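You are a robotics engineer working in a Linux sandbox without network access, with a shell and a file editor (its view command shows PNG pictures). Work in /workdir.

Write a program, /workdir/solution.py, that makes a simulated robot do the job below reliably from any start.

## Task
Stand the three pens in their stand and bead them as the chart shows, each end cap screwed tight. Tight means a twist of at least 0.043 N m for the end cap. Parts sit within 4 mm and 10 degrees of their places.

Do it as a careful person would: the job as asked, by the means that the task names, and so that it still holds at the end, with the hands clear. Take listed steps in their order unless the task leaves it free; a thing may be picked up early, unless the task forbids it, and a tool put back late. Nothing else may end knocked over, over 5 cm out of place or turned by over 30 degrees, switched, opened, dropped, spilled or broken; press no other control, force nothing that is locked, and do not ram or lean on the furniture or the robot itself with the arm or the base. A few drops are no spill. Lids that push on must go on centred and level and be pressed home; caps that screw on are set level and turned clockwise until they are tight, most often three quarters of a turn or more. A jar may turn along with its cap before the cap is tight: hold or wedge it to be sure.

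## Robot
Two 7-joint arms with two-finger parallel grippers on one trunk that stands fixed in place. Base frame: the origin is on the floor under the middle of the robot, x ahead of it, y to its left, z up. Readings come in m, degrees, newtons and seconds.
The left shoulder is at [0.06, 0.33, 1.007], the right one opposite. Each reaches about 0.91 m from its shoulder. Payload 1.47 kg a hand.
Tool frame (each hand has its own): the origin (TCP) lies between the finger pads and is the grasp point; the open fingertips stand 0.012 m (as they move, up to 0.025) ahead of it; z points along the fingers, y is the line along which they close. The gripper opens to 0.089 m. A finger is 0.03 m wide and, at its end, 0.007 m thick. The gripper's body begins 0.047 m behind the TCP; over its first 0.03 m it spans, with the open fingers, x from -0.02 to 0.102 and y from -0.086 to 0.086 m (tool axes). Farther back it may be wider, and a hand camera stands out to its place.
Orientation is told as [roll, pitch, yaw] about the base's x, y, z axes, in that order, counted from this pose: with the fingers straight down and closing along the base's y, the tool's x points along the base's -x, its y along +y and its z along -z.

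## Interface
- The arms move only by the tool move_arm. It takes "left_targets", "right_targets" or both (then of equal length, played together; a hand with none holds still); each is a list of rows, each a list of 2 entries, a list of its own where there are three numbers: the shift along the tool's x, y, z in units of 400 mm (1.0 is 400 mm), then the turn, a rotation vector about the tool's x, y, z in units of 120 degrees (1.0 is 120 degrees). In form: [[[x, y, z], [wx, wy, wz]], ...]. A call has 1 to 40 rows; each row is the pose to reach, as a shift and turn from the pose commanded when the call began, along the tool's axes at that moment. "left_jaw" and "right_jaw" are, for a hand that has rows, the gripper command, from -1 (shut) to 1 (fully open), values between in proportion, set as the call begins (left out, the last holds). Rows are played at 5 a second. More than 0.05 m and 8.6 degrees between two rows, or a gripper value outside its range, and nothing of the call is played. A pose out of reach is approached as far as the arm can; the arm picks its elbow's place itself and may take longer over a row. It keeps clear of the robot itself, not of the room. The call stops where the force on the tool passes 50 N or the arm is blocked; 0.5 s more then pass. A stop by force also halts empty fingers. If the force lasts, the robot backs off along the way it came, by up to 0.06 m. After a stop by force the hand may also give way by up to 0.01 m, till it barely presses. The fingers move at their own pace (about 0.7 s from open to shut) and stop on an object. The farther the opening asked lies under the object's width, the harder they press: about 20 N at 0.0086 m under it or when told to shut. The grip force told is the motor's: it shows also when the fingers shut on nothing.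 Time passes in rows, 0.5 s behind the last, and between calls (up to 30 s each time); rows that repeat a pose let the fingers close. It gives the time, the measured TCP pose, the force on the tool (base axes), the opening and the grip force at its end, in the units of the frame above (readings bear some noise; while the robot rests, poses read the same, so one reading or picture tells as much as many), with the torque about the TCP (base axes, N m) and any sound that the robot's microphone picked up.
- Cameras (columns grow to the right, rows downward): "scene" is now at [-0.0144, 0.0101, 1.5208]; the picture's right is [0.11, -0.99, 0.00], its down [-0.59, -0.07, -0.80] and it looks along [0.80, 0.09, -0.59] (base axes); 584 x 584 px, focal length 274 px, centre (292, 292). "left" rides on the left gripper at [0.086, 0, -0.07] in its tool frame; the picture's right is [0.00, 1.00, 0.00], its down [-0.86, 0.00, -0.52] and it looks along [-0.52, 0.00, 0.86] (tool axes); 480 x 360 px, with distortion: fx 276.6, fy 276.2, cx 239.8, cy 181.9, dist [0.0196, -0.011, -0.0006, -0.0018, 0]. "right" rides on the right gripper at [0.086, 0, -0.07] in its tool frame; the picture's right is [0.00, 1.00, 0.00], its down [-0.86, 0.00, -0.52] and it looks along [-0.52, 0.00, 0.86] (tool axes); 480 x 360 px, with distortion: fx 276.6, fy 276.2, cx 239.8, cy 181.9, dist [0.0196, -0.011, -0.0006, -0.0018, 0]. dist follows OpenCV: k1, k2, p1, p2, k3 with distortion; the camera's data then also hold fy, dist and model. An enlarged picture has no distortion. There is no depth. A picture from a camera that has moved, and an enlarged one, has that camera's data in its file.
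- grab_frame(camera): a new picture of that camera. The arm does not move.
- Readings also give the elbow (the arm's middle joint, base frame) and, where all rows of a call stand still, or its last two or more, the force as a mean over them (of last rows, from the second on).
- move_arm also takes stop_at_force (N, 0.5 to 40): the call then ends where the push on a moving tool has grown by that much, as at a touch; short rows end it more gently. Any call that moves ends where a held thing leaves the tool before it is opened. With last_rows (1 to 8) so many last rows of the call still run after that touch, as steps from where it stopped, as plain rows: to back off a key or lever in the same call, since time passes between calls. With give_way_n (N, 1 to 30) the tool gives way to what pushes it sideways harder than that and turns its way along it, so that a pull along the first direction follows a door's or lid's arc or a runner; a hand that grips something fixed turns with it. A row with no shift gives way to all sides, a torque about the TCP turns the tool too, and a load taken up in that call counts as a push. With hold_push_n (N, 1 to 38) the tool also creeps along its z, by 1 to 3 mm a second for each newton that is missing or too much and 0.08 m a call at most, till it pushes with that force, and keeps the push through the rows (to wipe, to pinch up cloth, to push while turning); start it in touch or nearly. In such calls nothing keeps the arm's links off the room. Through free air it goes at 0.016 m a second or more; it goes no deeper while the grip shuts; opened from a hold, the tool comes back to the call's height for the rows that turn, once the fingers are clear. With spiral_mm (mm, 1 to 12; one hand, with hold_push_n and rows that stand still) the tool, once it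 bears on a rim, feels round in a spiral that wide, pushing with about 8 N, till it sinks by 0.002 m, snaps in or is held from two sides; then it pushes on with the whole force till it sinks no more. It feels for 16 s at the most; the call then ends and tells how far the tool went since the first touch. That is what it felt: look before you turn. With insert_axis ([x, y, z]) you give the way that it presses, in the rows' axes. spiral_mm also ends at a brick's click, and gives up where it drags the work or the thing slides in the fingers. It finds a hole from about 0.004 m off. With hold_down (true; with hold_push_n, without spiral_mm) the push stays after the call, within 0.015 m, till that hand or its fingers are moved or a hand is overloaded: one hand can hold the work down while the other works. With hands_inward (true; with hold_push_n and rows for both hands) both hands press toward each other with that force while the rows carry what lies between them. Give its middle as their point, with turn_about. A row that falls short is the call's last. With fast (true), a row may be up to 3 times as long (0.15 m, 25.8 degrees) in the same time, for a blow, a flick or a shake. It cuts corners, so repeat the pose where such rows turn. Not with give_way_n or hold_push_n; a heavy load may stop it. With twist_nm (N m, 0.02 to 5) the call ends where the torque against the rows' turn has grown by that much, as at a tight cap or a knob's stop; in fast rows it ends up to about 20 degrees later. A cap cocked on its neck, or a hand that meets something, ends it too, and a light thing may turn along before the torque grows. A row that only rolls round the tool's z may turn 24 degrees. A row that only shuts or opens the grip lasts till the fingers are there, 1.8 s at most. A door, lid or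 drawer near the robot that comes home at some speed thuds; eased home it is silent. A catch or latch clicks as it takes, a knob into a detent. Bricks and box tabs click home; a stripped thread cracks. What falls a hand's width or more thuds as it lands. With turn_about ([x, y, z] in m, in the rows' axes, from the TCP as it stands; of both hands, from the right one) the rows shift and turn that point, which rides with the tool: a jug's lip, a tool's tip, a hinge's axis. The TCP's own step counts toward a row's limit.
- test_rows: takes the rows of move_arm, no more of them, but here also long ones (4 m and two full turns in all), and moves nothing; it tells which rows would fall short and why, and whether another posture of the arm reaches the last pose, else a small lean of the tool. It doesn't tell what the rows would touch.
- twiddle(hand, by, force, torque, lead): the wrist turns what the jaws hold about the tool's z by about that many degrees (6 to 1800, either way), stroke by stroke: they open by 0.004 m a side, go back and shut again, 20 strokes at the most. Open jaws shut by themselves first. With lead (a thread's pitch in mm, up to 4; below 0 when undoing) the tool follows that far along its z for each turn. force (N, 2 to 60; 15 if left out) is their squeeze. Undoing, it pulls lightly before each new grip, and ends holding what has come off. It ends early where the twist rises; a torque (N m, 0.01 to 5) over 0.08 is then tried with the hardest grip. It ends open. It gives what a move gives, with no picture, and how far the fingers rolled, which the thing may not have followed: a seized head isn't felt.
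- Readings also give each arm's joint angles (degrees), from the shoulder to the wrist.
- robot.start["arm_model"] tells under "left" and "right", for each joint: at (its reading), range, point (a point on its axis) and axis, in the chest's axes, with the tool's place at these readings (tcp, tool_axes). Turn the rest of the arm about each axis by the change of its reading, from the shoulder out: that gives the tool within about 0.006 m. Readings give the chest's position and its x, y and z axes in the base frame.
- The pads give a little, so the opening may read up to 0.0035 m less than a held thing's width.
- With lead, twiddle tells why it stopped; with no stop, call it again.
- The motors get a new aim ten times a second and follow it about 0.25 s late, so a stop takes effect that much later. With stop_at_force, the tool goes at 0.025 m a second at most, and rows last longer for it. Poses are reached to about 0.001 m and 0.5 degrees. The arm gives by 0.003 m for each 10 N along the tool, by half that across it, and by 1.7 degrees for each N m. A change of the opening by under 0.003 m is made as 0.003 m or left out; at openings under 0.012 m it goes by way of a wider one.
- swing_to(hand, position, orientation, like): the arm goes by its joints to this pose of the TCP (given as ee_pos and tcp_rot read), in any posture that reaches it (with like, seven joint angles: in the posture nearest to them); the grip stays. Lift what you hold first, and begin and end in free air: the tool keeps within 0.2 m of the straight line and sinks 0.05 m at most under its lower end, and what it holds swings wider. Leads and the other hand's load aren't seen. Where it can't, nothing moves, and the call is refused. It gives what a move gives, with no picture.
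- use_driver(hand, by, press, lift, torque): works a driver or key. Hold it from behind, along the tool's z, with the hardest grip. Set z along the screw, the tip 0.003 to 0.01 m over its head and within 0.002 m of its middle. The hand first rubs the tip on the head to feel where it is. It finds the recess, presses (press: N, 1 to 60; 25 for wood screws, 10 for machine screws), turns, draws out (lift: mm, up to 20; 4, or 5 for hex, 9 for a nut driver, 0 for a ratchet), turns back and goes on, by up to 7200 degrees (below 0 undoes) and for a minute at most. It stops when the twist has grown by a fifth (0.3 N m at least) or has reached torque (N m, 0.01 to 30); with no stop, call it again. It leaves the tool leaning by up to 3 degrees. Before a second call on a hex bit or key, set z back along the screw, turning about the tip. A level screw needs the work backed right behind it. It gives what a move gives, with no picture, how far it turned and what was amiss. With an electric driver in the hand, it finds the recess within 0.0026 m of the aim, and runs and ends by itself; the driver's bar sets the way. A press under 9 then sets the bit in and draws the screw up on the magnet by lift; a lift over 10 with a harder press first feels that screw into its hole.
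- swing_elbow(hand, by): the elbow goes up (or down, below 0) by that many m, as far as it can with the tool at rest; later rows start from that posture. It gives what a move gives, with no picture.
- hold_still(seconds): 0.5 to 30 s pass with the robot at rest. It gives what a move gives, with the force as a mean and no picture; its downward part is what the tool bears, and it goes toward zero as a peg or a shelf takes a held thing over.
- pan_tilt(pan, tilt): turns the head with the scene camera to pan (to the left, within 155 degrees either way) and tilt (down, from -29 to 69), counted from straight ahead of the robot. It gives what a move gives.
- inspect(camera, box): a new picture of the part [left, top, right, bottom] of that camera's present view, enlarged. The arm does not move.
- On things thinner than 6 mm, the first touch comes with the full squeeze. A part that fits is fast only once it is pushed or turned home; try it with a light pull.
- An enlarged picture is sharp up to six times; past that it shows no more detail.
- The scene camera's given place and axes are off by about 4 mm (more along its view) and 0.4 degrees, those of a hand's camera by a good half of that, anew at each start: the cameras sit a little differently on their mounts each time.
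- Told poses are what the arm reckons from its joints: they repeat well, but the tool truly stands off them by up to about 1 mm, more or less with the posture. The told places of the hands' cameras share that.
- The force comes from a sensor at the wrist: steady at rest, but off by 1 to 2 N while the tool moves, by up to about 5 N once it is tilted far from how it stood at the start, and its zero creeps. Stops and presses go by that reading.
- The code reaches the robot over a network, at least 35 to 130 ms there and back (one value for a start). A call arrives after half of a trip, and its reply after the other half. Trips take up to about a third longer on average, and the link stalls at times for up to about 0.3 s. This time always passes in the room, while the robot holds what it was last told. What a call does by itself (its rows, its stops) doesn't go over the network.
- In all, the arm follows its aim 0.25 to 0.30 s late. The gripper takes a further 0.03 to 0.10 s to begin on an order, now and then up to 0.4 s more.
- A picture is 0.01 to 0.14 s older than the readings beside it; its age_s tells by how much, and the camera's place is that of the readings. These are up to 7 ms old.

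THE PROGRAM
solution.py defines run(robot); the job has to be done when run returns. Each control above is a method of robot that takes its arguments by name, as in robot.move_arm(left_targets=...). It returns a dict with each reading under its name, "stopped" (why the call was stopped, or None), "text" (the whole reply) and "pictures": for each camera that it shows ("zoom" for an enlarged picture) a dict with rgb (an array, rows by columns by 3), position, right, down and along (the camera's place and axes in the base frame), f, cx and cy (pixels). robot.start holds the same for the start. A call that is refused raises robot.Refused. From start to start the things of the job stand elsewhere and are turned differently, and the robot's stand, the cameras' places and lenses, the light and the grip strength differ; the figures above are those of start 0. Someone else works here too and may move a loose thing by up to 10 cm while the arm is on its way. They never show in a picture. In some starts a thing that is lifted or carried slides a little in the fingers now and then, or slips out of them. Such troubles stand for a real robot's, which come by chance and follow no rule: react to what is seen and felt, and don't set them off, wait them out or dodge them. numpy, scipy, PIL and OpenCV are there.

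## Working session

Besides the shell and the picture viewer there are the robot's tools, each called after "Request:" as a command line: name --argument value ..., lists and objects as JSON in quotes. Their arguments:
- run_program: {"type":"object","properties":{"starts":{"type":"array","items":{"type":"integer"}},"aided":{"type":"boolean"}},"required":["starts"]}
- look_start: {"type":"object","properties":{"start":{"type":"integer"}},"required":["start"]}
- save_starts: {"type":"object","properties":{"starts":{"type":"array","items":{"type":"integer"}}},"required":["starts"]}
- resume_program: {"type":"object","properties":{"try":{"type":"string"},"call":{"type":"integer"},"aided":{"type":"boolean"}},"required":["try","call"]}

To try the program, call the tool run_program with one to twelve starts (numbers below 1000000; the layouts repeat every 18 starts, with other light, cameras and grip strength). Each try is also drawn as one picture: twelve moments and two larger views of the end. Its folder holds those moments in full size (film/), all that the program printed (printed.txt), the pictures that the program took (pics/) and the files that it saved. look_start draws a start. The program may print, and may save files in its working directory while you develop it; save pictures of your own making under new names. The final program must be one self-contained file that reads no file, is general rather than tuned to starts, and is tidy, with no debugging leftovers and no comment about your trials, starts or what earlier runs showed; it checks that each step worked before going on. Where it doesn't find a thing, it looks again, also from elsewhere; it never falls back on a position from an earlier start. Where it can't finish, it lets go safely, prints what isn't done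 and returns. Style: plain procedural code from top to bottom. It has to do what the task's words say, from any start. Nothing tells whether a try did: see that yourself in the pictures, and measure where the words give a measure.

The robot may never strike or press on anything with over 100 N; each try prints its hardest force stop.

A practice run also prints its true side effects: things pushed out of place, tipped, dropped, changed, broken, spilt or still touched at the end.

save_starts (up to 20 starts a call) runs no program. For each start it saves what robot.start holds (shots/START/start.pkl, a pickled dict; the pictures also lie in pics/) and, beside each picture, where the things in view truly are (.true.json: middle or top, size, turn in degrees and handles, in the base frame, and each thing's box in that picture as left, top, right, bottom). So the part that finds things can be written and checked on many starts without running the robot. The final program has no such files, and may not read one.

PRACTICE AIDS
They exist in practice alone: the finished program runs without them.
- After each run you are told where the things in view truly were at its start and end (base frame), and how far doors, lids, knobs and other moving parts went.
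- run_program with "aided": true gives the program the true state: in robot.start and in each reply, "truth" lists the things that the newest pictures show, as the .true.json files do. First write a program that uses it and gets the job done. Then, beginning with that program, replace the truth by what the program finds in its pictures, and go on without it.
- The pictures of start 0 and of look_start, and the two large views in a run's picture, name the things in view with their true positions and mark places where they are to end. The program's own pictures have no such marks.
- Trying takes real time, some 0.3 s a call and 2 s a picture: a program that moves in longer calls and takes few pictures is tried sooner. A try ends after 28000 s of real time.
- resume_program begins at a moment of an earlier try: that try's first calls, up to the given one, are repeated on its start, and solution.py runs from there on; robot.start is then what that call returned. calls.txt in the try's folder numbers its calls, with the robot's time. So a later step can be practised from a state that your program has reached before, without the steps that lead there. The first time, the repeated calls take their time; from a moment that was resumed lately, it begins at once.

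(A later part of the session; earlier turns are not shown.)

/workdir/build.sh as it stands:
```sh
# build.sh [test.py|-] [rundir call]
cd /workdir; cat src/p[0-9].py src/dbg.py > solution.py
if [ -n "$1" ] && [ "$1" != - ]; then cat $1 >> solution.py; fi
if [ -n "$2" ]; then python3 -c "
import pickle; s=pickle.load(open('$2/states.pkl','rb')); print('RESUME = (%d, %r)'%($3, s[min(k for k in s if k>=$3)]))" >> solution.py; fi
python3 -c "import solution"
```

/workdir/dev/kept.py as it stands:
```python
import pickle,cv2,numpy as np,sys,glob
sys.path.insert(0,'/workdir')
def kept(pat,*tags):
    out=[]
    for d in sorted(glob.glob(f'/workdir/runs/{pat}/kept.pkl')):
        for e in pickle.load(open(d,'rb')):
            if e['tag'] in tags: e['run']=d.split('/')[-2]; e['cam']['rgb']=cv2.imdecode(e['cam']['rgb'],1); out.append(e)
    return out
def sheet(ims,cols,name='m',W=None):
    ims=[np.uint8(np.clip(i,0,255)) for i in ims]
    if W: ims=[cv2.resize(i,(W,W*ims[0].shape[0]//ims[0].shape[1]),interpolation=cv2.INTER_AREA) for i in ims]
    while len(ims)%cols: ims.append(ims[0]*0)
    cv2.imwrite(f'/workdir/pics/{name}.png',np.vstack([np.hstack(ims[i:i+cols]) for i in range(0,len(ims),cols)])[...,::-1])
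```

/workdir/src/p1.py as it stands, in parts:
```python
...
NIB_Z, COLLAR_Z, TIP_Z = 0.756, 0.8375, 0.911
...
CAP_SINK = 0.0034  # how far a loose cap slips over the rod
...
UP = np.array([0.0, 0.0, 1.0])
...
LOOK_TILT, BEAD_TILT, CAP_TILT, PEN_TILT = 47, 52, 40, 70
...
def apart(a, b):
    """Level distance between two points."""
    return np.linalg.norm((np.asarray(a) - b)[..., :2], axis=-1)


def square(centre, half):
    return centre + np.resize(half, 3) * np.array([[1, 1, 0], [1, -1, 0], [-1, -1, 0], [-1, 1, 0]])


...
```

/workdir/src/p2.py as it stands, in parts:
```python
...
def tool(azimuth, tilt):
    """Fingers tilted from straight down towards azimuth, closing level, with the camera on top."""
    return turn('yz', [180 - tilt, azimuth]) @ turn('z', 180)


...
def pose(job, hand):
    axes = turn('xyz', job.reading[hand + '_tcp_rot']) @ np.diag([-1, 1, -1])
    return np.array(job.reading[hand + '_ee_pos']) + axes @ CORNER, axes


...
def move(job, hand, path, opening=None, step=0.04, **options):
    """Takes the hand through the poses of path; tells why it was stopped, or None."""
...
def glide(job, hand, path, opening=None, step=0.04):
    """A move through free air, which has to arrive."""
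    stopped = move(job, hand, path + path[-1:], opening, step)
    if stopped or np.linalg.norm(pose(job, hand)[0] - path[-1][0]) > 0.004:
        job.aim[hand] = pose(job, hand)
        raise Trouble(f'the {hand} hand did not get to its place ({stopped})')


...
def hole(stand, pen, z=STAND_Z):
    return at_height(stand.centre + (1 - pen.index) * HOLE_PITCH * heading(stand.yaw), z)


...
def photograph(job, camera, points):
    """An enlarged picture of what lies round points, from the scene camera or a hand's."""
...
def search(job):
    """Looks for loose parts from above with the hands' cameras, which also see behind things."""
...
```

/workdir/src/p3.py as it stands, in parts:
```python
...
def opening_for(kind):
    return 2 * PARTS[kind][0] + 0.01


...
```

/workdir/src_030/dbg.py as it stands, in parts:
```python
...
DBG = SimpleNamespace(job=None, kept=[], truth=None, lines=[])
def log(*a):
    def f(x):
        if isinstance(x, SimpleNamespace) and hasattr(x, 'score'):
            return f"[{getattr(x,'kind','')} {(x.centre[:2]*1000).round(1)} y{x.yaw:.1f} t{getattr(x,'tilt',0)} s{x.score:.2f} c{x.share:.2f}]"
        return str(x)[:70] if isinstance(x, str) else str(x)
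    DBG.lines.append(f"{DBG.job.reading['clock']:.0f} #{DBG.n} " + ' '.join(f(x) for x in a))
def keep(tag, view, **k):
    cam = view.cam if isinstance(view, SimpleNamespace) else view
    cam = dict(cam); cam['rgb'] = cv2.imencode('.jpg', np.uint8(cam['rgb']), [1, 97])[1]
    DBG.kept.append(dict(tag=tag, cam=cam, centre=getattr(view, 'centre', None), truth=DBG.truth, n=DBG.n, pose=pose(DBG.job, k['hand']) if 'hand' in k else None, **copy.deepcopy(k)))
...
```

```bash
cd /workdir; grep -h screwed runs/031_start4[69]/log.txt runs/031_start52/log.txt | cut -d' ' -f4- | tr -d "',"; sed -n '/#838 lower/,$p' runs/031_start58/log.txt | cut -c1-150 | head -8; awk '{k=substr($1,2)+0} k>=838 && k<=960' runs/031_start58/moves.txt | awk '{print $1,$2,$5,$6,$7,$(NF-3),$(NF-2),$(NF-1),$NF}' | awk 'NR<8 || NR%6==2 || NR>112'; grep -h "lower end cap" runs/031_*/log.txt | cut -d' ' -f6- | paste - - 
```

```text
1502 [68 68 68 68 67 67 67 68 68 68 68 68 67 67 68 68 68 68 68 68 68 31 | 17 2 15 1 2 8 2 3] 28.4
1466 [68 67 68 68 68 68 68 68 68 68 68 68 67 68 68 68 68 68 68 68 68 30 | 2 4 4 0 1 1 1 2] 27.9
1523 [67 67 68 68 67 67 67 67 67 67 67 68 67 52 67 67 61 67 68 68 68 45 4 | 7 2 39 3 10 3 9 7] 27.9
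1528 [64 65 65 62 65 65 65 65 65 65 65 65 65 65 64 65 65 65 65 65 16 65 42 48 | 4 4 40 6 1 0 0 4] 27.8
1480 [67 68 68 68 68 64 68 68 67 68 57 68 67 67 27 68 68 68 67 68 67 68 15 | 11 4 4 1 7 2 4 1] 27.7
1528 [67 67 67 68 67 68 68 68 67 67 67 68 67 68 68 68 68 68 67 68 68 23 | 31 12 14 13 6 4 1 5] 27.7
1580 [65 65 65 65 65 65 65 65 65 65 65 65 65 65 65 65 65 65 65 65 65 65 9 24 | 65 3 14 1 12 19 1 2] 20.0
1579 [68 67 67 67 68 67 68 68 67 67 68 67 68 68 67 67 67 68 68 68 68 67 | 24 19 26 2 20 1 2 1] 20.2
1569 [68 68 67 68 68 68 68 67 67 68 68 68 67 68 67 68 68 67 67 68 67 25 | 35 40 4 4 9 1 16 16] 20.0
1226 #838 lower end cap 0.0064 0.0032 [-0.2 -0.1] True [1.4, -0.6, 0.9]
1439 #957 TROUBLE the end cap came off the purple pen
1458 #975 parts white cube [848. 398. 758.] 0.31; white cube [846. 135. 758.] 0.30; white cube [ 849. -356.  758.] 0.29; yellow cube [ 840. -442.  748
1470 #978 examine right white cube [end cap [839.7 -85.3] y180.0 t90 s0.35 c0.75] [-7.  16.5] 0.11
1478 #982 rim [-0.7 -7.   0. ] [ True  True]
1478 #983 examine right white cube [end cap [ 861.  -358.9] y180.0 t90 s0.43 c1.00] [12.  -3.2] 0.02
1488 #989 rim [-3.5 11.9  0. ] [ True  True]
1488 #990 examine left white cube [end cap [862.3 403.3] y270.0 t90 s0.45 c0.81] [14.   5.2] 0.04
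#838 1226 [ 0.811 -0.054 F[1.4, -0.6, 0.9] w0.0128
#839 1228 [ 0.81 -0.054 F[0.8, -0.4, 0.1] w0.0228
#840 1229 [ 0.81 -0.054 F[1.0, -1.3, -0.5] w0.0128
#841 1231 [ 0.808 -0.05 F[1.0, -1.7, 0.6] w0.0128
#842 1234 [ 0.81 -0.053 F[1.0, -0.3, 0.0] w0.0228
#843 1235 [ 0.811 -0.054 F[1.5, 0.4, 0.1] w0.0132
#844 1237 [ 0.809 -0.052 F[0.4, -1.0, -0.2] w0.0128
#845 1239 [ 0.811 -0.054 F[1.0, -0.3, -0.2] w0.0232
#851 1250 [ 0.81 -0.054 F[0.9, 0.0, -0.3] w0.0228
#857 1262 [ 0.811 -0.054 F[0.9, -0.3, -0.4] w0.0228
#863 1273 [ 0.81 -0.054 F[1.0, 0.0, -0.1] w0.0232
#869 1284 [ 0.81 -0.054 F[0.9, 0.0, -0.1] w0.0228
#875 1295 [ 0.811 -0.054 F[0.6, 0.1, 0.0] w0.0228
#881 1306 [ 0.81 -0.054 F[1.2, -0.4, -0.3] w0.0228
#887 1317 [ 0.81 -0.054 F[1.0, -0.3, -0.1] w0.0228
#893 1327 [ 0.811 -0.054 F[0.8, -0.5, -0.2] w0.0232
#899 1338 [ 0.81 -0.053 F[1.0, -0.2, -0.2] w0.0228
#905 1348 [ 0.81 -0.054 F[0.5, -0.4, 0.0] w0.0232
#911 1359 [ 0.811 -0.054 F[0.7, 0.0, 0.1] w0.0232
#917 1369 [ 0.811 -0.054 F[0.6, -0.4, 0.0] w0.0228
#923 1381 [ 0.81 -0.053 F[1.0, -0.2, -0.1] w0.0228
#929 1392 [ 0.81 -0.053 F[0.8, 0.0, -0.1] w0.0228
#935 1402 [ 0.81 -0.054 F[0.8, -0.2, -0.4] w0.0224
#941 1412 [ 0.811 -0.054 F[0.4, -0.2, -0.6] w0.0224
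#947 1423 [ 0.812 -0.055 F[0.3, 0.2, -0.2] w0.0224
#950 1428 [ 0.811 -0.053 F[0.4, 0.0, -0.1] w0.0224
#951 1429 [ 0.811 -0.054 F[1.8, -0.4, 2.5] w0.0136
#952 1430 [ 0.808 -0.05 F[1.3, -1.1, 0.6] w0.0136
#953 1432 [ 0.811 -0.054 F[0.6, -0.1, 0.1] w0.0224
#954 1434 [ 0.811 -0.054 F[0.7, -1.0, 2.8] w0.014
#955 1435 [ 0.808 -0.051 F[-0.1, -2.2, 0.1] w0.0136
#956 1437 [ 0.811 -0.054 F[0.4, -0.2, -0.3] w0.0224
#957 1439 [ 0.81 -0.054 F[0.6, -0.4, -1.4] w0.0168
#958 1440 [ 0.81 -0.054 F[0.6, -0.2, 0.0] w0.0288
#959 1441 [ 0.796 -0.079 F[0.5, 0.0, -0.5] w0.0288
#960 1444 [ 0.791 -0.077 F[0.3, -1.3, 0.5] w0.0288
0.0064 0.0036 [0.3 0.4] False [-0.5, 0.0, 3.5]	0.0064 0.0034 [ 0.1 -0.2] False [-0.2, 0.5, 3.8]
0.0064 0.0035 [ 0.1 -0.3] False [-2.1, 0.0, 2.8]	0.0064 0.0039 [0.  0.1] False [0.2, 0.0, 2.3]
0.0064 0.0037 [-0.4 -0.1] False [-1.3, 0.0, 4.7]	0.0064 0.0039 [-0.  -0.5] False [-1.8, 1.3, 3.5]
0.0064 0.0037 [-0.2 -0.2] False [-1.9, 1.5, 3.7]	0.0064 0.0035 [-0.4  0.3] True [-2.6, 1.6, -1.5]
0.0064 0.0037 [ 0.1 -0.3] False [0.2, -0.3, 3.9]	0.0064 0.0039 [-0.4 -0.4] False [1.0, -0.7, 1.9]
0.0064 0.0036 [ 0.4 -0.5] False [-0.3, 0.7, 1.9]	0.0064 0.0043 [ 0.  -0.2] False [-1.2, 0.5, 4.4]
0.0064 0.0040 [-0.3 -0. ] True [0.8, 0.1, 1.5]	0.0064 0.0040 [ 0.2 -0. ] False [-0.9, -0.1, 2.8]
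0.0064 0.0036 [-0.3  0.3] True [0.6, 0.5, 1.3]	0.0064 0.0046 [0.2 0.2] False [-0.4, 0.1, 2.8]
0.0064 0.0041 [-0.3  0.1] True [0.0, -0.1, 1.0]	0.0064 0.0039 [0.4 0.3] False [-0.9, -0.5, 3.3]
0.0064 0.0032 [-0.4  0.1] False [0.2, -1.2, 4.1]	0.0064 0.0035 [-0.2  0.1] False [-0.2, -0.7, 3.7]
0.0064 0.0027 [0.5 0.4] False [-1.0, 0.2, 4.0]	0.0064 0.0031 [ 0.2 -0.1] False [-0.8, 0.2, 3.2]
0.0064 0.0031 [-0.4 -0.8] True [-0.5, -0.4, 1.1]	0.0064 0.0040 [ 0.  -0.7] False [-0.3, 0.0, 3.0]
0.0064 0.0036 [0.  0.1] False [-0.7, -0.2, 3.9]	0.0064 0.0034 [ 0.4 -0.1] True [0.0, -0.1, 0.7]
0.0064 0.0038 [ 0.1 -0.2] False [0.5, 0.4, 3.0]	0.0064 0.0038 [ 0.2 -0.1] False [-0.5, -0.3, 2.5]
0.0064 0.0036 [ 0.2 -0. ] False [-0.6, -0.3, 2.6]	0.0064 0.0032 [-0.2 -0.1] True [1.4, -0.6, 0.9]
0.0064 0.0036 [0.  0.2] False [0.3, -0.9, 2.7]	0.0064 0.0032 [ 0.1 -0. ] False [-0.3, 0.0, 4.0]
0.0064 0.0041 [-0.5 -0.5] False [-0.1, 0.5, 2.1]	0.0064 0.0027 [ 0.2 -0.3] False [-1.7, 0.3, 3.7]
0.0064 0.0029 [-0.2  0. ] True [-0.8, 0.8, 0.6]	0.0064 0.0034 [-0.4  0.2] True [-0.5, 1.1, 1.0]
```

View /workdir/runs/031_start58/film.png

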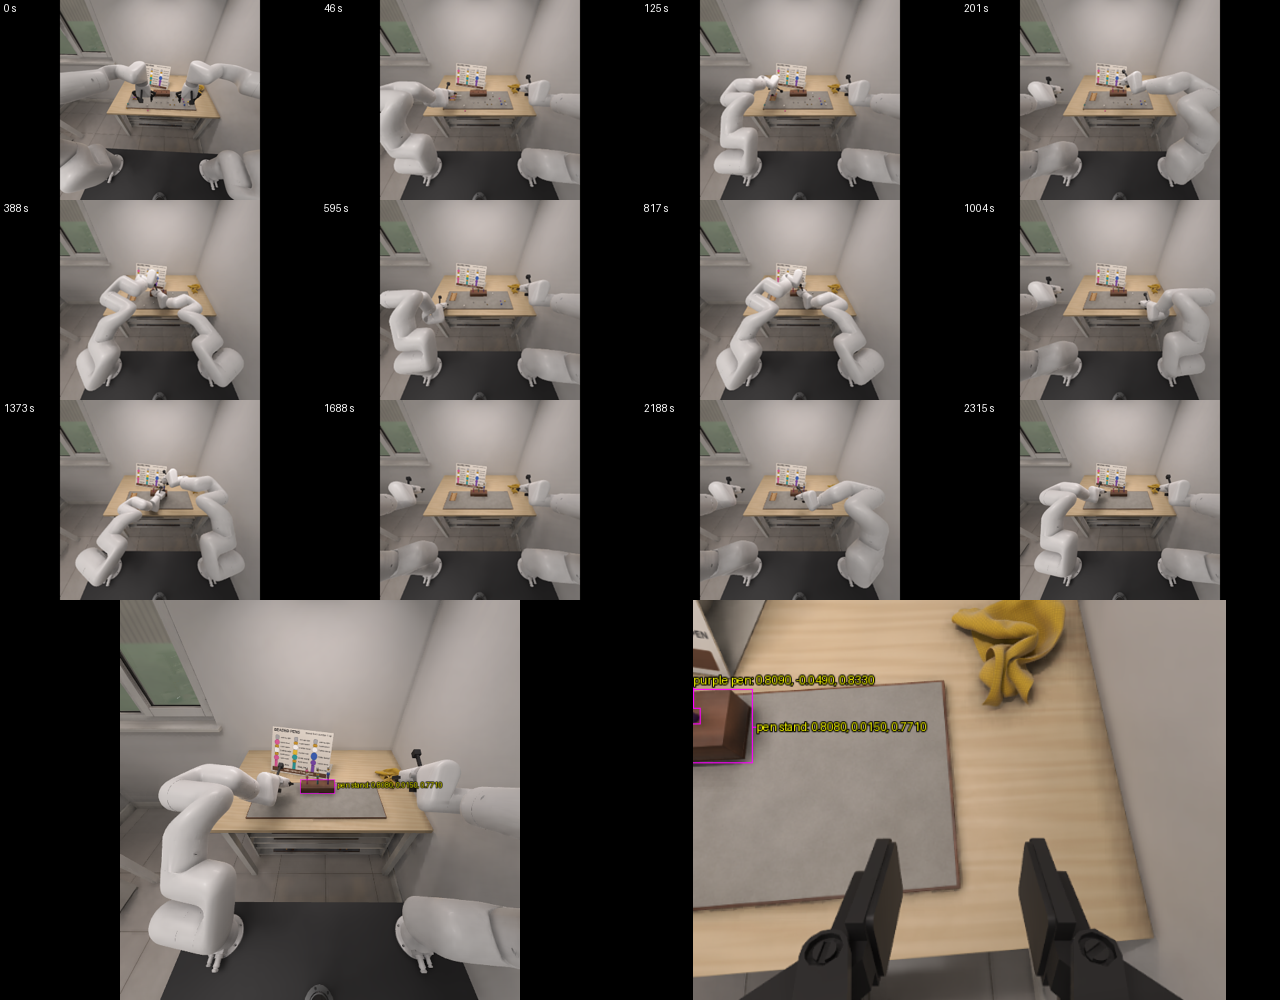

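```bash
cd /workdir/dev; cat > t_a.py <<'E'
from kept import *
from solution import *
ks=[k for k in kept('031_*58','tip','held','stack','threaded','examine') if 800<k['n']<840]
ims=[]
for k in ks:
    print(k['tag'],k['n'],[(t['name'],t['centre'],t['tilt']) for t in k['truth'] or [] if t['centre'][2]>0.88 and t['centre'][1]<-0.03 or 'purple pen' in t['name']])
    ims.append(k['cam']['rgb'])
sheet(ims,3,W=560)
import json
for k in kept('031_*58','examine'):
    c=[(t['centre'],t['tilt']) for t in k['truth'] or [] if 'cap' in t['name'] and not (t['centre'][2]>0.9 and t['centre'][1]>0)]
    if k['n']>957 and c: print(k['n'],c)
E
python3 t_a.py
```

```text
held 801 [('gold spacer bead', [0.739, -0.057, 0.955], 0), ('white round bead', [0.814, -0.048, 0.887], 2), ('purple pen', [0.812, -0.048, 0.833], 2)]
threaded 804 [('gold spacer bead', [0.814, -0.048, 0.9], 0), ('white round bead', [0.815, -0.047, 0.887], 2), ('purple pen', [0.812, -0.048, 0.833], 2)]
stack 808 [('gold spacer bead', [0.814, -0.048, 0.899], 2), ('white round bead', [0.814, -0.048, 0.886], 2), ('purple pen', [0.812, -0.048, 0.833], 2)]
examine 815 [('gold spacer bead', [0.814, -0.048, 0.899], 2), ('white round bead', [0.814, -0.048, 0.886], 2), ('purple pen', [0.812, -0.048, 0.833], 2)]
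tip 835 [('gold spacer bead', [0.814, -0.049, 0.899], 2), ('white round bead', [0.813, -0.049, 0.887], 2), ('purple pen', [0.812, -0.048, 0.833], 2)]
tip 835 [('gold spacer bead', [0.814, -0.049, 0.899], 2), ('white round bead', [0.813, -0.049, 0.887], 2), ('purple pen', [0.812, -0.048, 0.833], 2)]
held 836 [('gold spacer bead', [0.814, -0.049, 0.899], 2), ('white round bead', [0.813, -0.049, 0.887], 2), ('purple pen', [0.812, -0.048, 0.833], 2)]
```

View /workdir/pics/m.png

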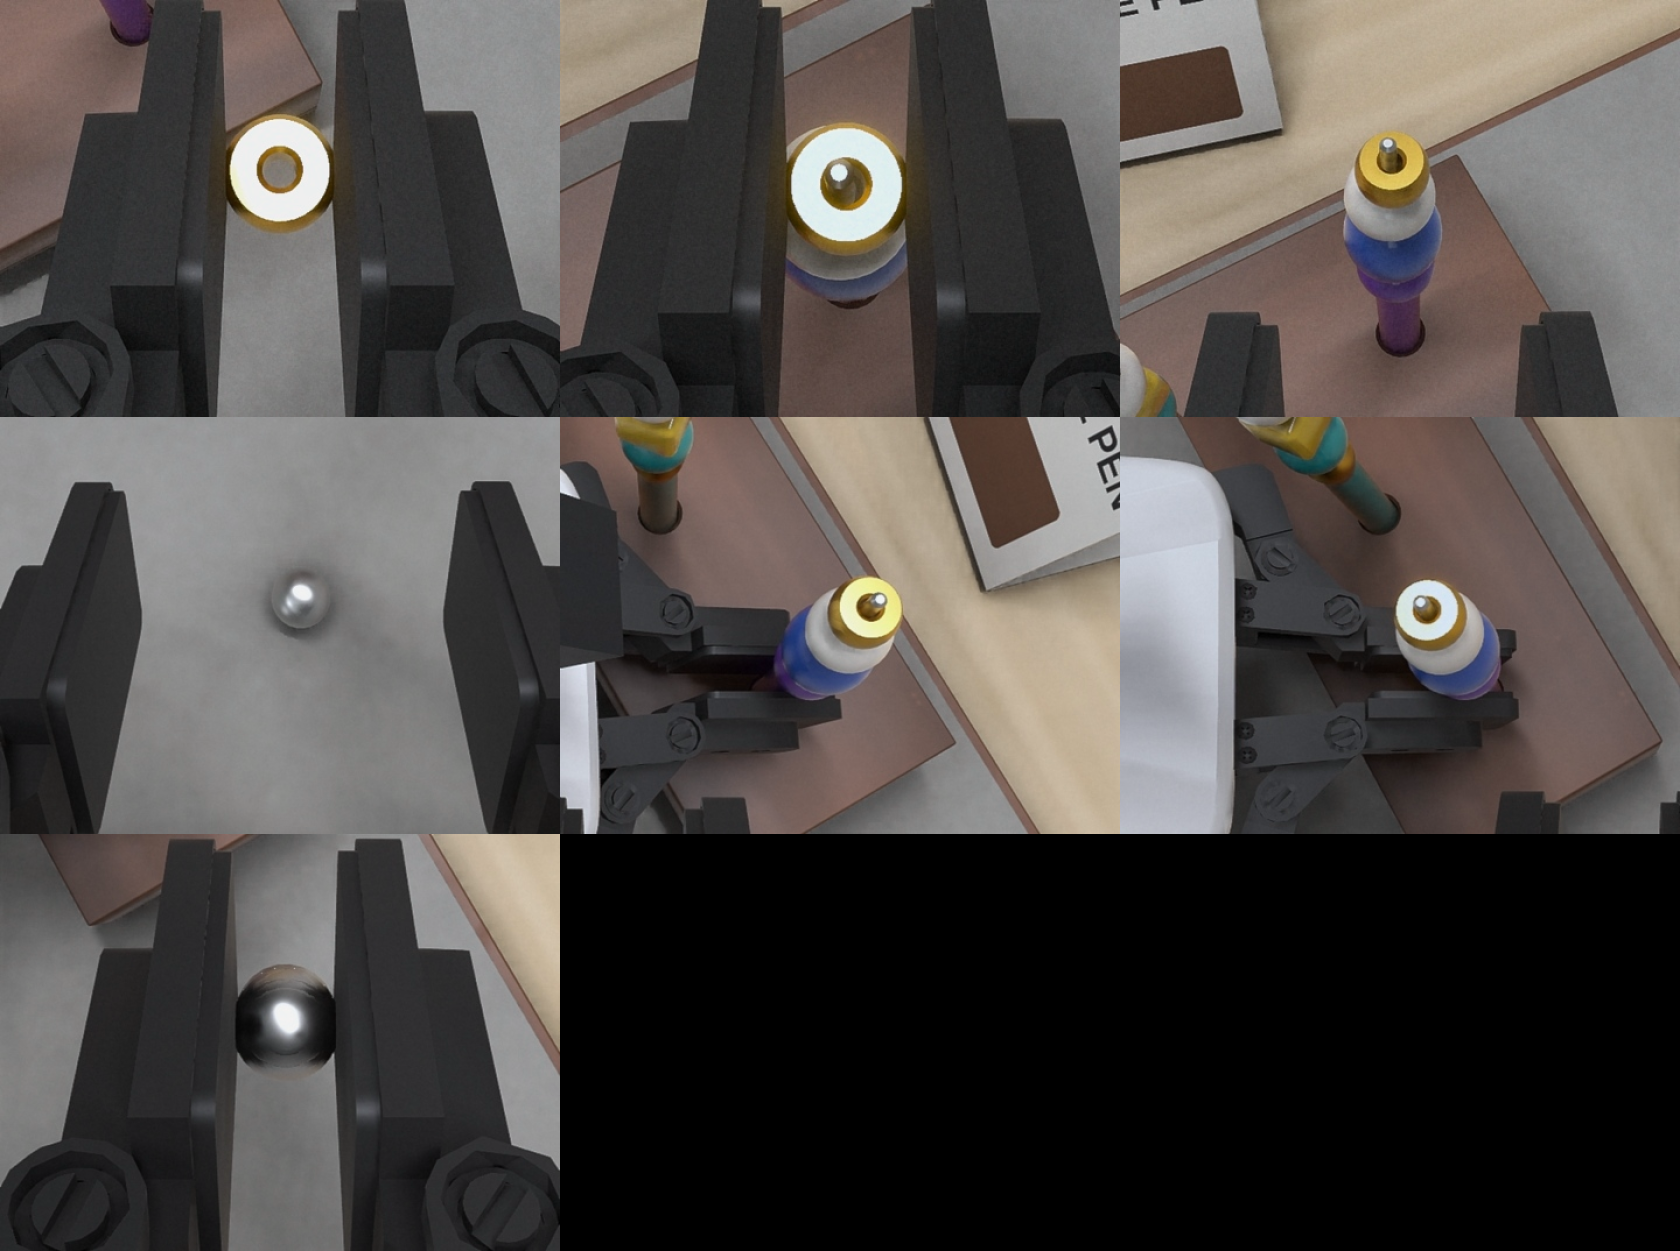

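```bash
cd /workdir; cat > /tmp/t1.py <<'E'


def cap_truth(job, hand, tag):
    cam = photograph(job, hand, square(pose(job, hand)[0], 0.015))
    keep(tag, cam, hand=hand)
    near = [t for t in DBG.truth if apart(t['centre'], pose(job, hand)[0]) < 0.02 and ('cap' in t['name'] or 'pen' in t['name'])]
    return tag + ' ' + ' '.join(f"{t['name'][-3:]}{np.round(np.array(t['centre']) * 1000).astype(int)}t{t['tilt']}y{t['yaw']:.0f}" for t in near)


def TEST(job):
    pen, hand = job.pens[2], 'right'
    azimuths = [-4.4, 60.6]
    tip = hole(job.stand, pen, TIP_Z) + [0.0026, -0.0015, 0]
    centre = tip - (CAP_SINK + 0.001) * UP
    print(centre.round(4), pose(job, hand)[0].round(4), cap_truth(job, hand, 'set'))
    start, end = (centre, tool(max(azimuths), CAP_TILT)), (centre, tool(min(azimuths), CAP_TILT))
    for k in range(4):
        glide(job, hand, [job.aim[hand], start], opening_for('end cap'))
        a = cap_truth(job, hand, 'open')
        job.aim[hand] = pose(job, hand)
        move(job, hand, [start, start], 0)
        b = cap_truth(job, hand, 'shut')
        move(job, hand, [end], twist_nm=0.086)
        print(a, '|', b, '|', cap_truth(job, hand, 'turn'))
    point, axes = pose(job, hand)
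    s = move(job, hand, [(job.aim[hand][0] + 0.003 * UP, job.aim[hand][1])], step=0.001, stop_at_force=3)
    print(bool(s), pose(job, hand)[0] - point, job.reading[hand + '_contact_force'], cap_truth(job, hand, 'pull'))
E
sh build.sh /tmp/t1.py runs/031_start58 838
```

```text
(no output)
```

Request:
resume_program --try "031_start58" --call 838 --aided true

```text
start 58: the program ran to its end; ended at 1248 s after 27 calls; force stops 0; side effects: pen purple is still touched; pen tip is still touched; picture: runs/032_start58/film.png
truly, at the start (base frame, m): pen stand middle [0.807, 0.021, 0.771], turned -90.0 degrees; pink pen middle [0.761, 0.302, 0.771], turned 0.0 degrees; pink round bead middle [0.726, -0.237, 0.758], turned -168.0 degrees; gold spacer bead middle [0.566, 0.401, 0.747], turned -89.0 degrees; white cube bead middle [0.631, -0.294, 0.757], turned -90.0 degrees; gold spacer bead middle [0.631, -0.084, 0.754], turned -60.0 degrees; pink round bead middle [0.546, 0.16, 0.748], turned -62.0 degrees; teal pen middle [0.805, 0.302, 0.771], turned 0.0 degrees; gold spacer bead middle [0.711, -0.122, 0.754], turned -40.0 degrees; teal round bead middle [0.622, 0.402, 0.758], turned 70.0 degrees; yellow cube bead middle [0.683, -0.294, 0.757], turned -90.0 degrees; white round bead middle [0.816, -0.164, 0.758], turned 22.0 degrees; gold spacer bead middle [0.633, -0.132, 0.754], turned 127.0 degrees; purple pen middle [0.717, 0.301, 0.771], turned 0.0 degrees; purple round bead middle [0.683, -0.244, 0.758], turned -90.0 degrees; blue barrel bead middle [0.631, -0.244, 0.762], turned -90.0 degrees
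truly, at the end (base frame, m): pen stand middle [0.809, 0.017, 0.771], turned -90.0 degrees; pink pen middle [0.807, 0.081, 0.833], turned -37.0 degrees; pink round bead middle [0.806, 0.08, 0.846], turned -150.0 degrees; gold spacer bead middle [0.812, -0.05, 0.901], turned -45.0 degrees; white cube bead middle [0.805, 0.08, 0.871], turned -56.0 degrees; gold spacer bead middle [0.804, 0.016, 0.899], turned -40.0 degrees; pink round bead middle [0.804, 0.079, 0.895], turned -76.0 degrees; teal pen middle [0.807, 0.016, 0.833], turned -17.0 degrees; gold spacer bead middle [0.805, 0.079, 0.883], turned -27.0 degrees; teal round bead middle [0.806, 0.016, 0.855], turned 46.0 degrees; yellow cube bead middle [0.805, 0.016, 0.871], turned -54.0 degrees; white round bead middle [0.811, -0.05, 0.888], turned 30.0 degrees; gold spacer bead middle [0.807, 0.016, 0.842], turned 146.0 degrees; purple pen middle [0.81, -0.049, 0.835], turned -46.0 degrees; purple round bead middle [0.811, -0.049, 0.848], turned -72.0 degrees; blue barrel bead middle [0.811, -0.05, 0.868], turned -83.0 degrees
[ 0.8127 -0.0492  0.9066] [ 0.8131 -0.0496  0.9076] set pen[811 -48 833]t1y-44
open pen[812 -48 833]t2y-44 | shut pen[811 -48 833]t1y-44 | turn pen[811 -48 833]t1y-45
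open pen[811 -48 833]t1y-45 | shut pen[811 -48 833]t1y-45 | turn pen[811 -48 833]t1y-45
open pen[811 -48 833]t1y-45 | shut pen[811 -48 833]t1y-45 | turn pen[810 -48 833]t1y-46
open pen[810 -48 833]t1y-46 | shut pen[810 -48 834]t1y-46 | turn pen[810 -48 834]t1y-46
False [7.00235761e-05 7.84719597e-05 9.92138696e-04] [0.3, -1.3, -1.8] pull pen[810 -49 835]t1y-46
done -0.3041 [(6, True), (6, True), (5, False)]
```

```bash
cd /workdir; cat > /tmp/t1.py <<'E'


def TEST(job):
    hand = 'right'
    for camera in ('right', 'left', 'scene'):
        cam = photograph(job, camera, square(pose(job, hand)[0], 0.02))
        keep('x', cam, hand=hand)
        print([(t['name'], t['centre'], t['tilt'], t['yaw']) for t in DBG.truth if apart(t['centre'], pose(job, hand)[0]) < 0.02 and ('cap' in t['name'] or 'pen' in t['name'] or 'spacer' in t['name'])])
    print(job.reading['left_grip_width'], job.reading['left_contact_force'], job.reading['left_ee_pos'])
E
sh build.sh /tmp/t1.py runs/031_start58 947; sed -n 839,846p runs/031_start58/calls.txt | cut -c1-200; awk '{k=substr($1,2)+0} k>=826 && k<=830' runs/031_start58/moves.txt
```

```text
839 1227.8 s move_arm
840 1228.8 s move_arm
841 1231.1 s move_arm
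842 1233.7 s move_arm
843 1234.7 s move_arm
844 1236.6 s move_arm
845 1238.8 s move_arm
846 1239.8 s move_arm
#826 1206 swing left [ 0.768 -0.027  1.008] q[26 38  1 79 -1 16  1] e[0.26 0.23 1.21] F[-0.3, -0.2, -0.5] w0.0256
#827 1209 move_ left [ 0.759 -0.022  0.835] q[ 28  61  -2  88   0 -39   2] e[0.31 0.2  1.1 ] F[-0.4, -0.4, -0.5] w0.0256
#828 1211 move_ left [ 0.798 -0.042  0.82 ] q[ 27  71  -1  70   0 -32   2] e[0.32 0.2  1.05] F[-0.8, -0.2, -0.6] w0.0256
#829 1213 move_ left [ 0.798 -0.041  0.82 ] q[ 27  71  -1  70   0 -32   2] e[0.32 0.2  1.05] F[-0.7, -0.5, -0.3] w0.0108
#830 1215 swing right [ 0.772 -0.103  1.028] q[17 27  0 93 -1 13  1] e[ 0.23 -0.28  1.24] F[0.6, -2.0, 0.3] w0.0128
```

Request:
resume_program --try "031_start58" --call 947 --aided true

```text
start 58: the program ran to its end; ended at 1423 s after 3 calls; force stops 0; side effects: pen purple is still touched; pen board is still touched; picture: runs/033_start58/film.png
truly, at the start (base frame, m): pen stand middle [0.807, 0.021, 0.771], turned -90.0 degrees; pink pen middle [0.761, 0.302, 0.771], turned 0.0 degrees; pink round bead middle [0.726, -0.237, 0.758], turned -168.0 degrees; gold spacer bead middle [0.566, 0.401, 0.747], turned -89.0 degrees; white cube bead middle [0.631, -0.294, 0.757], turned -90.0 degrees; gold spacer bead middle [0.631, -0.084, 0.754], turned -60.0 degrees; pink round bead middle [0.546, 0.16, 0.748], turned -62.0 degrees; teal pen middle [0.805, 0.302, 0.771], turned 0.0 degrees; gold spacer bead middle [0.711, -0.122, 0.754], turned -40.0 degrees; teal round bead middle [0.622, 0.402, 0.758], turned 70.0 degrees; yellow cube bead middle [0.683, -0.294, 0.757], turned -90.0 degrees; white round bead middle [0.816, -0.164, 0.758], turned 22.0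 degrees; gold spacer bead middle [0.633, -0.132, 0.754], turned 127.0 degrees; purple pen middle [0.717, 0.301, 0.771], turned 0.0 degrees; purple round bead middle [0.683, -0.244, 0.758], turned -90.0 degrees; blue barrel bead middle [0.631, -0.244, 0.762], turned -90.0 degrees
truly, at the end (base frame, m): pen stand middle [0.808, 0.015, 0.771], turned -91.0 degrees; pink pen middle [0.807, 0.078, 0.833], turned -44.0 degrees; pink round bead middle [0.806, 0.077, 0.846], turned -154.0 degrees; gold spacer bead middle [0.813, -0.047, 0.917], turned 55.0 degrees; white cube bead middle [0.805, 0.076, 0.871], turned -59.0 degrees; gold spacer bead middle [0.802, 0.012, 0.899], turned -44.0 degrees; pink round bead middle [0.804, 0.076, 0.895], turned -80.0 degrees; teal pen middle [0.805, 0.014, 0.833], turned -21.0 degrees; gold spacer bead middle [0.805, 0.076, 0.883], turned -31.0 degrees; teal round bead middle [0.804, 0.013, 0.855], turned 42.0 degrees; yellow cube bead middle [0.803, 0.013, 0.871], turned -57.0 degrees; white round bead middle [0.814, -0.048, 0.904], turned -69.0 degrees; gold spacer bead middle [0.805, 0.013, 0.842], turned 142.0 degrees; purple pen middle [0.81, -0.049, 0.851], turned -54.0 degrees; purple round bead middle [0.811, -0.049, 0.864], turned -91.0 degrees; blue barrel bead middle [0.812, -0.048, 0.884], turned -158.0 degrees
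[('gold spacer bead', [0.813, -0.047, 0.917], 3, 55.0), ('purple pen', [0.81, -0.049, 0.851], 3, -54.0)]
[('gold spacer bead', [0.813, -0.047, 0.917], 3, 55.0), ('purple pen', [0.81, -0.049, 0.851], 3, -54.0)]
[('gold spacer bead', [0.813, -0.047, 0.917], 3, 55.0), ('purple pen', [0.81, -0.049, 0.851], 3, -54.0)]
0.0108 [-0.8, -0.5, -0.7] [0.7924, -0.0418, 0.8339]
done 0 [(6, True), (6, True), (5, False)]
```

```bash
cd /workdir; cat > dev/creep.py <<'E'
import re,glob,sys,numpy as np
for d in sorted(glob.glob(f'/workdir/runs/{sys.argv[1]}')):
    mv=[l for l in open(d+'/moves.txt') if l.strip()]
    P=[(int(l.split()[0][1:]),l.split()[3],np.array(re.search(r'\[(.*?)\]',l).group(1).split(),float)) for l in mv]
    L=open(d+'/log.txt').read().splitlines(); out=[]
    for i,l in enumerate(L):
        if ' cap left' in l or ' cap right' in l:
            n=int(l.split()[1][1:]); h='left' if 'right' in l else 'right'
            a=[p for k,hh,p in P if hh==h and k<=n][-1]; b=[(k,p) for k,hh,p in P if hh==h and k>n][0]
            out.append(f"{h[0]} {np.round((b[1]-a)*1000).astype(int)} n{b[0]-n}")
    print(d[-2:],' | '.join(out))
E
python3 dev/creep.py '031_*'; awk '{k=substr($1,2)+0} k>=839 && k<=957 && (k-841)%3==0' runs/031_start58/moves.txt | sed 's/.*q\[//; s/\].*F/ F/' | awk '{printf "%s ", $7} END {print ""}'; sed -n 1,3p runs/031_start58/calls.txt
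```

```text
46 r [-2 -1  2] n107 | r [-1 -4  0] n108 | l [-3  1  2] n110
47 r [0 0 1] n110 | l [-1  0  1] n114 | l [-4  0 -1] n110
48 r [0 1 1] n161 | r [-2 -1  0] n137 | l [-2 -2  2] n110
49 r [0 0 1] n113 | r [0 1 0] n111 | l [-1  0  3] n107
50 r [-1  2  0] n116 | l [-1  0  0] n108 | l [-2 -2  2] n107
51 r [0 1 0] n107 | l [-1  0  0] n108 | l [-1 -2 -1] n107
52 r [-2  0  1] n113 | r [0 0 0] n108 | l [-1 -1  0] n107
53 r [-2  0  0] n113 | r [-2 -1  1] n108 | l [-2 -1  0] n107
54 r [-1  0  0] n110 | r [-1  0  1] n108 | r [-1  1  0] n108
58 r [-2 -1  0] n110 | r [ 0 -1  0] n114 | l [-5  0 16] n134
59 r [0 0 1] n110 | r [-1 -1  0] n111 | l [-2  1  2] n107
63 l [-1  0  1] n96 | l [-2  0  0] n99 | l [ 0  0 -1] n98
23 -11 25 15 14 18 11 10 8 1 23 -1 12 30 16 13 10 -13 13 6 17 -2 9 1 16 -4 5 12 16 16 16 -9 -6 1 -2 8 -4 -6 -23 
1 3.7 s swing_to
2 7.2 s swing_to
3 8.3 s pan_tilt
```

```bash
cd /workdir; cat runs/032_start58/moves.txt | cut -c1-150; cat runs/032_start58/log.txt; grep -h "cap right" runs/031_*/log.txt | cut -d' ' -f5,6 | tr '\n' ';' | sed 's/\.[0-9]*//g'; awk '{k=substr($1,2)+0} k>=845 && k<=851' runs/031_start52/moves.txt | head -0; grep -h screwed runs/031_start48/log.txt runs/031_start58/log.txt| cut -d' ' -f4- | tr -d "',"; cd dev; python3 - <<'E'
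from kept import *
sheet([k['cam']['rgb'] for k in kept('032_*','set','open','shut','turn','pull')][:8]+[k['cam']['rgb'] for k in kept('033_*','x')][:2],5,W=330)
E
```

```text
#840 1228 move_ right [ 0.81  -0.053  0.936] q[  2  57  26  54  11  45 -56] e[ 0.33 -0.3   1.13] F[0.5, 0.1, -0.4] w0.0228
#842 1229 move_ right [ 0.811 -0.053  0.935] q[  2  57  26  54  11  45 -56] e[ 0.33 -0.3   1.13] F[1.2, -0.3, -0.2] w0.0128
#844 1231 move_ right [ 0.807 -0.05   0.936] q[23 45 -4 75  6 20 -4] e[ 0.29 -0.24  1.18] F[1.2, -2.5, 0.6] w0.0128
#846 1233 move_ right [ 0.811 -0.054  0.935] q[  1  57  27  55  10  44 -55] e[ 0.33 -0.3   1.13] F[0.7, -0.4, 0.1] w0.0228
#848 1234 move_ right [ 0.81  -0.054  0.936] q[  1  57  27  54  10  45 -55] e[ 0.33 -0.3   1.13] F[1.3, 0.2, 0.2] w0.0128
#850 1236 move_ right [ 0.808 -0.051  0.936] q[24 45 -5 74  4 21  0] e[ 0.29 -0.23  1.18] F[0.6, -2.0, -0.1] w0.0128
#852 1238 move_ right [ 0.81  -0.053  0.935] q[  1  57  28  55   8  44 -54] e[ 0.33 -0.3   1.13] F[0.7, -0.2, -0.4] w0.0228
#854 1240 move_ right [ 0.81  -0.053  0.935] q[  0  57  28  55   9  44 -55] e[ 0.33 -0.3   1.13] F[1.6, 0.7, -0.1] w0.0128
#856 1241 move_ right [ 0.809 -0.052  0.936] q[ 18  46   3  74   5  21 -10] e[ 0.29 -0.25  1.18] F[0.9, -1.6, 0.0] w0.0128
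#858 1244 move_ right [ 0.811 -0.053  0.934] q[  0  58  29  54   8  45 -54] e[ 0.33 -0.3   1.13] F[0.2, -0.4, 0.0] w0.0228
#860 1245 move_ right [ 0.81  -0.053  0.935] q[  0  57  29  55   8  44 -54] e[ 0.33 -0.3   1.13] F[1.5, -0.2, -0.2] w0.0128
#862 1247 move_ right [ 0.808 -0.05   0.936] q[ 31  46 -14  73   0  22  15] e[ 0.28 -0.21  1.17] F[1.0, -1.4, 0.2] w0.0128
#864 1248 move_ right [ 0.808 -0.05   0.937] q[ 31  46 -14  73   0  22  15] e[ 0.28 -0.21  1.17] F[0.3, -1.3, -1.8] w0.0128

-5 61;-2 60;-6 58;-6 63;-5 61;-4 63;-8 58;-4 62;-8 58;-5 61;-5 61;-4 60;-5 61;-23 56;-21 58;-16 60;1498 [37 37 37 38 38 38 37 37 37 38 37 38 37 38 38 37 38 37 37 37 38 37 37 38 38 37 3 37 38 38 38 37 38 38 37 38 38 38 38 38 | 12 4 4 2 8 1 1 1] 28.5
1466 [45 45 45 45 45 45 45 45 45 45 45 45 45 45 45 45 45 45 45 45 45 45 45 45 45 45 45 45 45 45 45 45 | 4 10 3 2 3 1 1 2] 28.0
1563 [65 69 65 64 70 70 70 70 70 59 70 64 70 70 70 70 70 70 66 56 67 20 18 | 22 18 17 1 22 23 6 1] 28.0
1571 [65 65 65 65 65 65 65 65 65 65 65 65 65 65 65 65 65 65 65 65 65 65 42 | 31 7 48 1 2 2 5 1] 27.6
1485 [63 62 63 62 63 63 63 62 62 62 63 63 63 63 62 63 62 63 63 63 63 62 62 8 | 4 8 22 1 1 1 1 1] 27.7
```

View /workdir/pics/m.png

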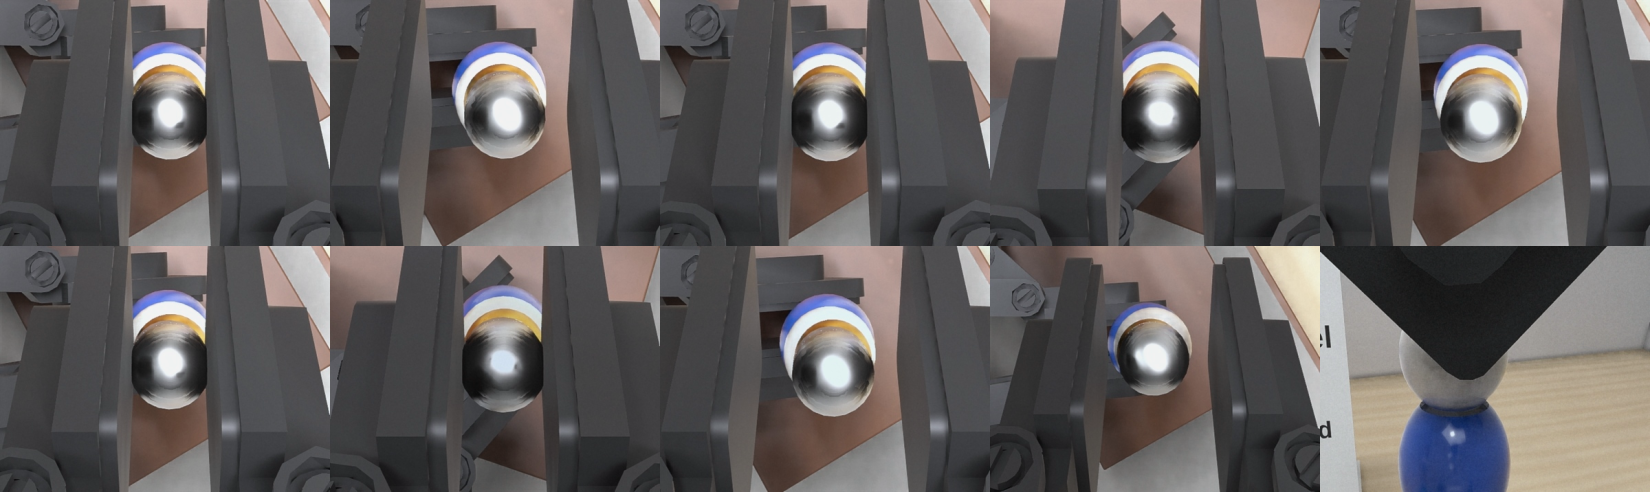

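```bash
cd /workdir; sed -n '/TROUBLE/,$p' runs/031_start63/log.txt | cut -c1-150 | head -12; awk '{k=substr($1,2)+0} k>=776 && k<=803' runs/031_start63/moves.txt | cut -c1-130; cd dev; python3 - <<'E'
from kept import *
ks=[k for k in kept('031_*63','examine') if k['n']>770]
for k in ks: print(k['n'],[(t['name'],t['centre'],t['yaw']) for t in k['truth'] if 'stand' in t['name'] or 'cap' in t['name']])
sheet([k['cam']['rgb'] for k in ks],2,W=640)
E
```

```text
1288 #778 TROUBLE the right hand did not get to its place (stopped in row 4 (right hand): the force on the tool passed its limit at 50 N (the readings
1298 #791 parts white cube [ 817. -617.  748.] 0.45; white cube [ 790. -606.  748.] 0.40; white round [659. -46. 759.] 0.30; white cube [ 791. -577.  
1309 #794 examine right white round [end cap [665.8 -43. ] y0.0 t0 s0.57 c0.91] [7.  3.3] 0.41
1309 #794 grasp 0.0025 -46 [ 6.8  0.  -3.4]
1314 #797 pick end cap 0.0128 None [0.1 0.7 0.6]
1327 #804 stand left [ [ 700.3 -115. ] y-5.0 t0 s0.48 c1.00]
1336 #808 hold left 0.0050 0.0108 -37 None
1336 #808 cap right -16.523152758692607 60.9768472413074
1343 #814 under [ [ 638.8 -109.9] y0.0 t0 s0.81 c0.38]
1343 #814 tip purple 4 [ 4.1 -1.6  4. ] 0.49 off 1.0
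1343 #815 held 0.64 [-0.3  1.2]
1348 #817 lower end cap 0.0064 0.0034 [-0.4  0.2] True [-0.5, 1.1, 1.0]
#776 1285 move_ right [ 0.659 -0.05   0.829] q[ 70  47 -45 103 -31  22  94] e[ 0.18 -0.12  1.18] F[0.1, 0.9, 0.1] w0.0504
#778 1288 move_ right [ 0.657 -0.04   0.808] q[ 62  44 -37 102 -28  20  84] e[ 0.2  -0.14  1.19] F[0.0, 1.4, 0.4] w0.0224
#779 1289 move_ right [ 0.657 -0.039  0.808] q[ 62  44 -37 102 -28  20  84] e[ 0.2  -0.14  1.19] F[0.3, 2.4, 0.5] w0.0341
#780 1290 move_ right [ 0.63  -0.03   0.842] q[ 68  38 -39 107 -30  23  85] e[ 0.17 -0.15  1.21] F[0.0, 0.8, -0.1] w0.0343
#781 1293 move_ right [ 0.627 -0.036  1.008] q[ 38   9 -10 122  10   2  -8] e[ 0.14 -0.28  1.29] F[-0.2, 1.0, -0.4] w0.0343
#782 1296 swing right [ 0.567 -0.369  1.028] q[ -4 -17   0 147   0   3   0] e[ 0.02 -0.33  1.3 ] F[0.0, 0.9, 0.1] w0.0343
#783 1298 move_ right [ 0.567 -0.37   1.028] q[ -4 -17  -1 147   0   3   0] e[ 0.02 -0.33  1.3 ] F[-0.2, 0.9, -0.1] w0.0343
#792 1305 swing right [ 0.651 -0.048  1.008] q[ 25  12   0 118  -1   3   1] e[ 0.16 -0.28  1.28] F[-0.1, 1.1, 0.0] w0.0343
#793 1309 move_ right [ 0.651 -0.044  0.828] q[ 72  45 -49 109 -37  10  92] e[ 0.17 -0.12  1.19] F[-0.2, 0.9, 0.0] w0.0504
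#795 1312 move_ right [ 0.659 -0.039  0.795] q[ 62  46 -36 102 -28  18  85] e[ 0.2  -0.13  1.18] F[0.4, 3.3, 1.3] w0.022
#796 1313 move_ right [ 0.659 -0.04   0.78 ] q[ 62  48 -36 101 -28  17  86] e[ 0.2  -0.13  1.17] F[-0.4, 1.8, 1.6] w0.022
#797 1314 move_ right [ 0.659 -0.04   0.779] q[ 62  48 -36 101 -28  17  86] e[ 0.2  -0.13  1.17] F[0.6, 2.4, 2.4] w0.0128
#798 1316 move_ right [ 0.658 -0.041  0.809] q[ 62  44 -36 102 -28  20  84] e[ 0.2  -0.14  1.19] F[0.0, 0.9, -0.3] w0.0128
#799 1319 move_ right [ 0.656 -0.046  1.009] q[ 31  13  -5 117   7   3  -5] e[ 0.16 -0.27  1.28] F[-0.4, 1.1, 0.2] w0.0128
#800 1320 swing right [ 0.566 -0.37   1.028] q[ -4 -17  -1 147   0   3   0] e[ 0.02 -0.33  1.3 ] F[-0.3, 1.1, -0.1] w0.0128
#801 1322 move_ right [ 0.567 -0.37   1.028] q[ -4 -17  -1 147   0   3   0] e[ 0.02 -0.33  1.3 ] F[-0.3, 1.1, -0.4] w0.0128
#802 1325 swing left [ 0.588 -0.033  1.008] q[ 30   9   4 122  -2   2   1] e[0.14 0.28 1.29] F[-0.3, 1.7, -0.1] w0.0253
#803 1327 move_ left [ 0.588 -0.034  1.008] q[ 31   9   3 122  -3   2   2] e[0.14 0.28 1.29] F[0.2, 2.3, 0.1] w0.0255
777 [('pen stand', [0.703, -0.11, 0.771], 174.0)]
794 [('pen stand', [0.702, -0.111, 0.771], 175.0)]
```

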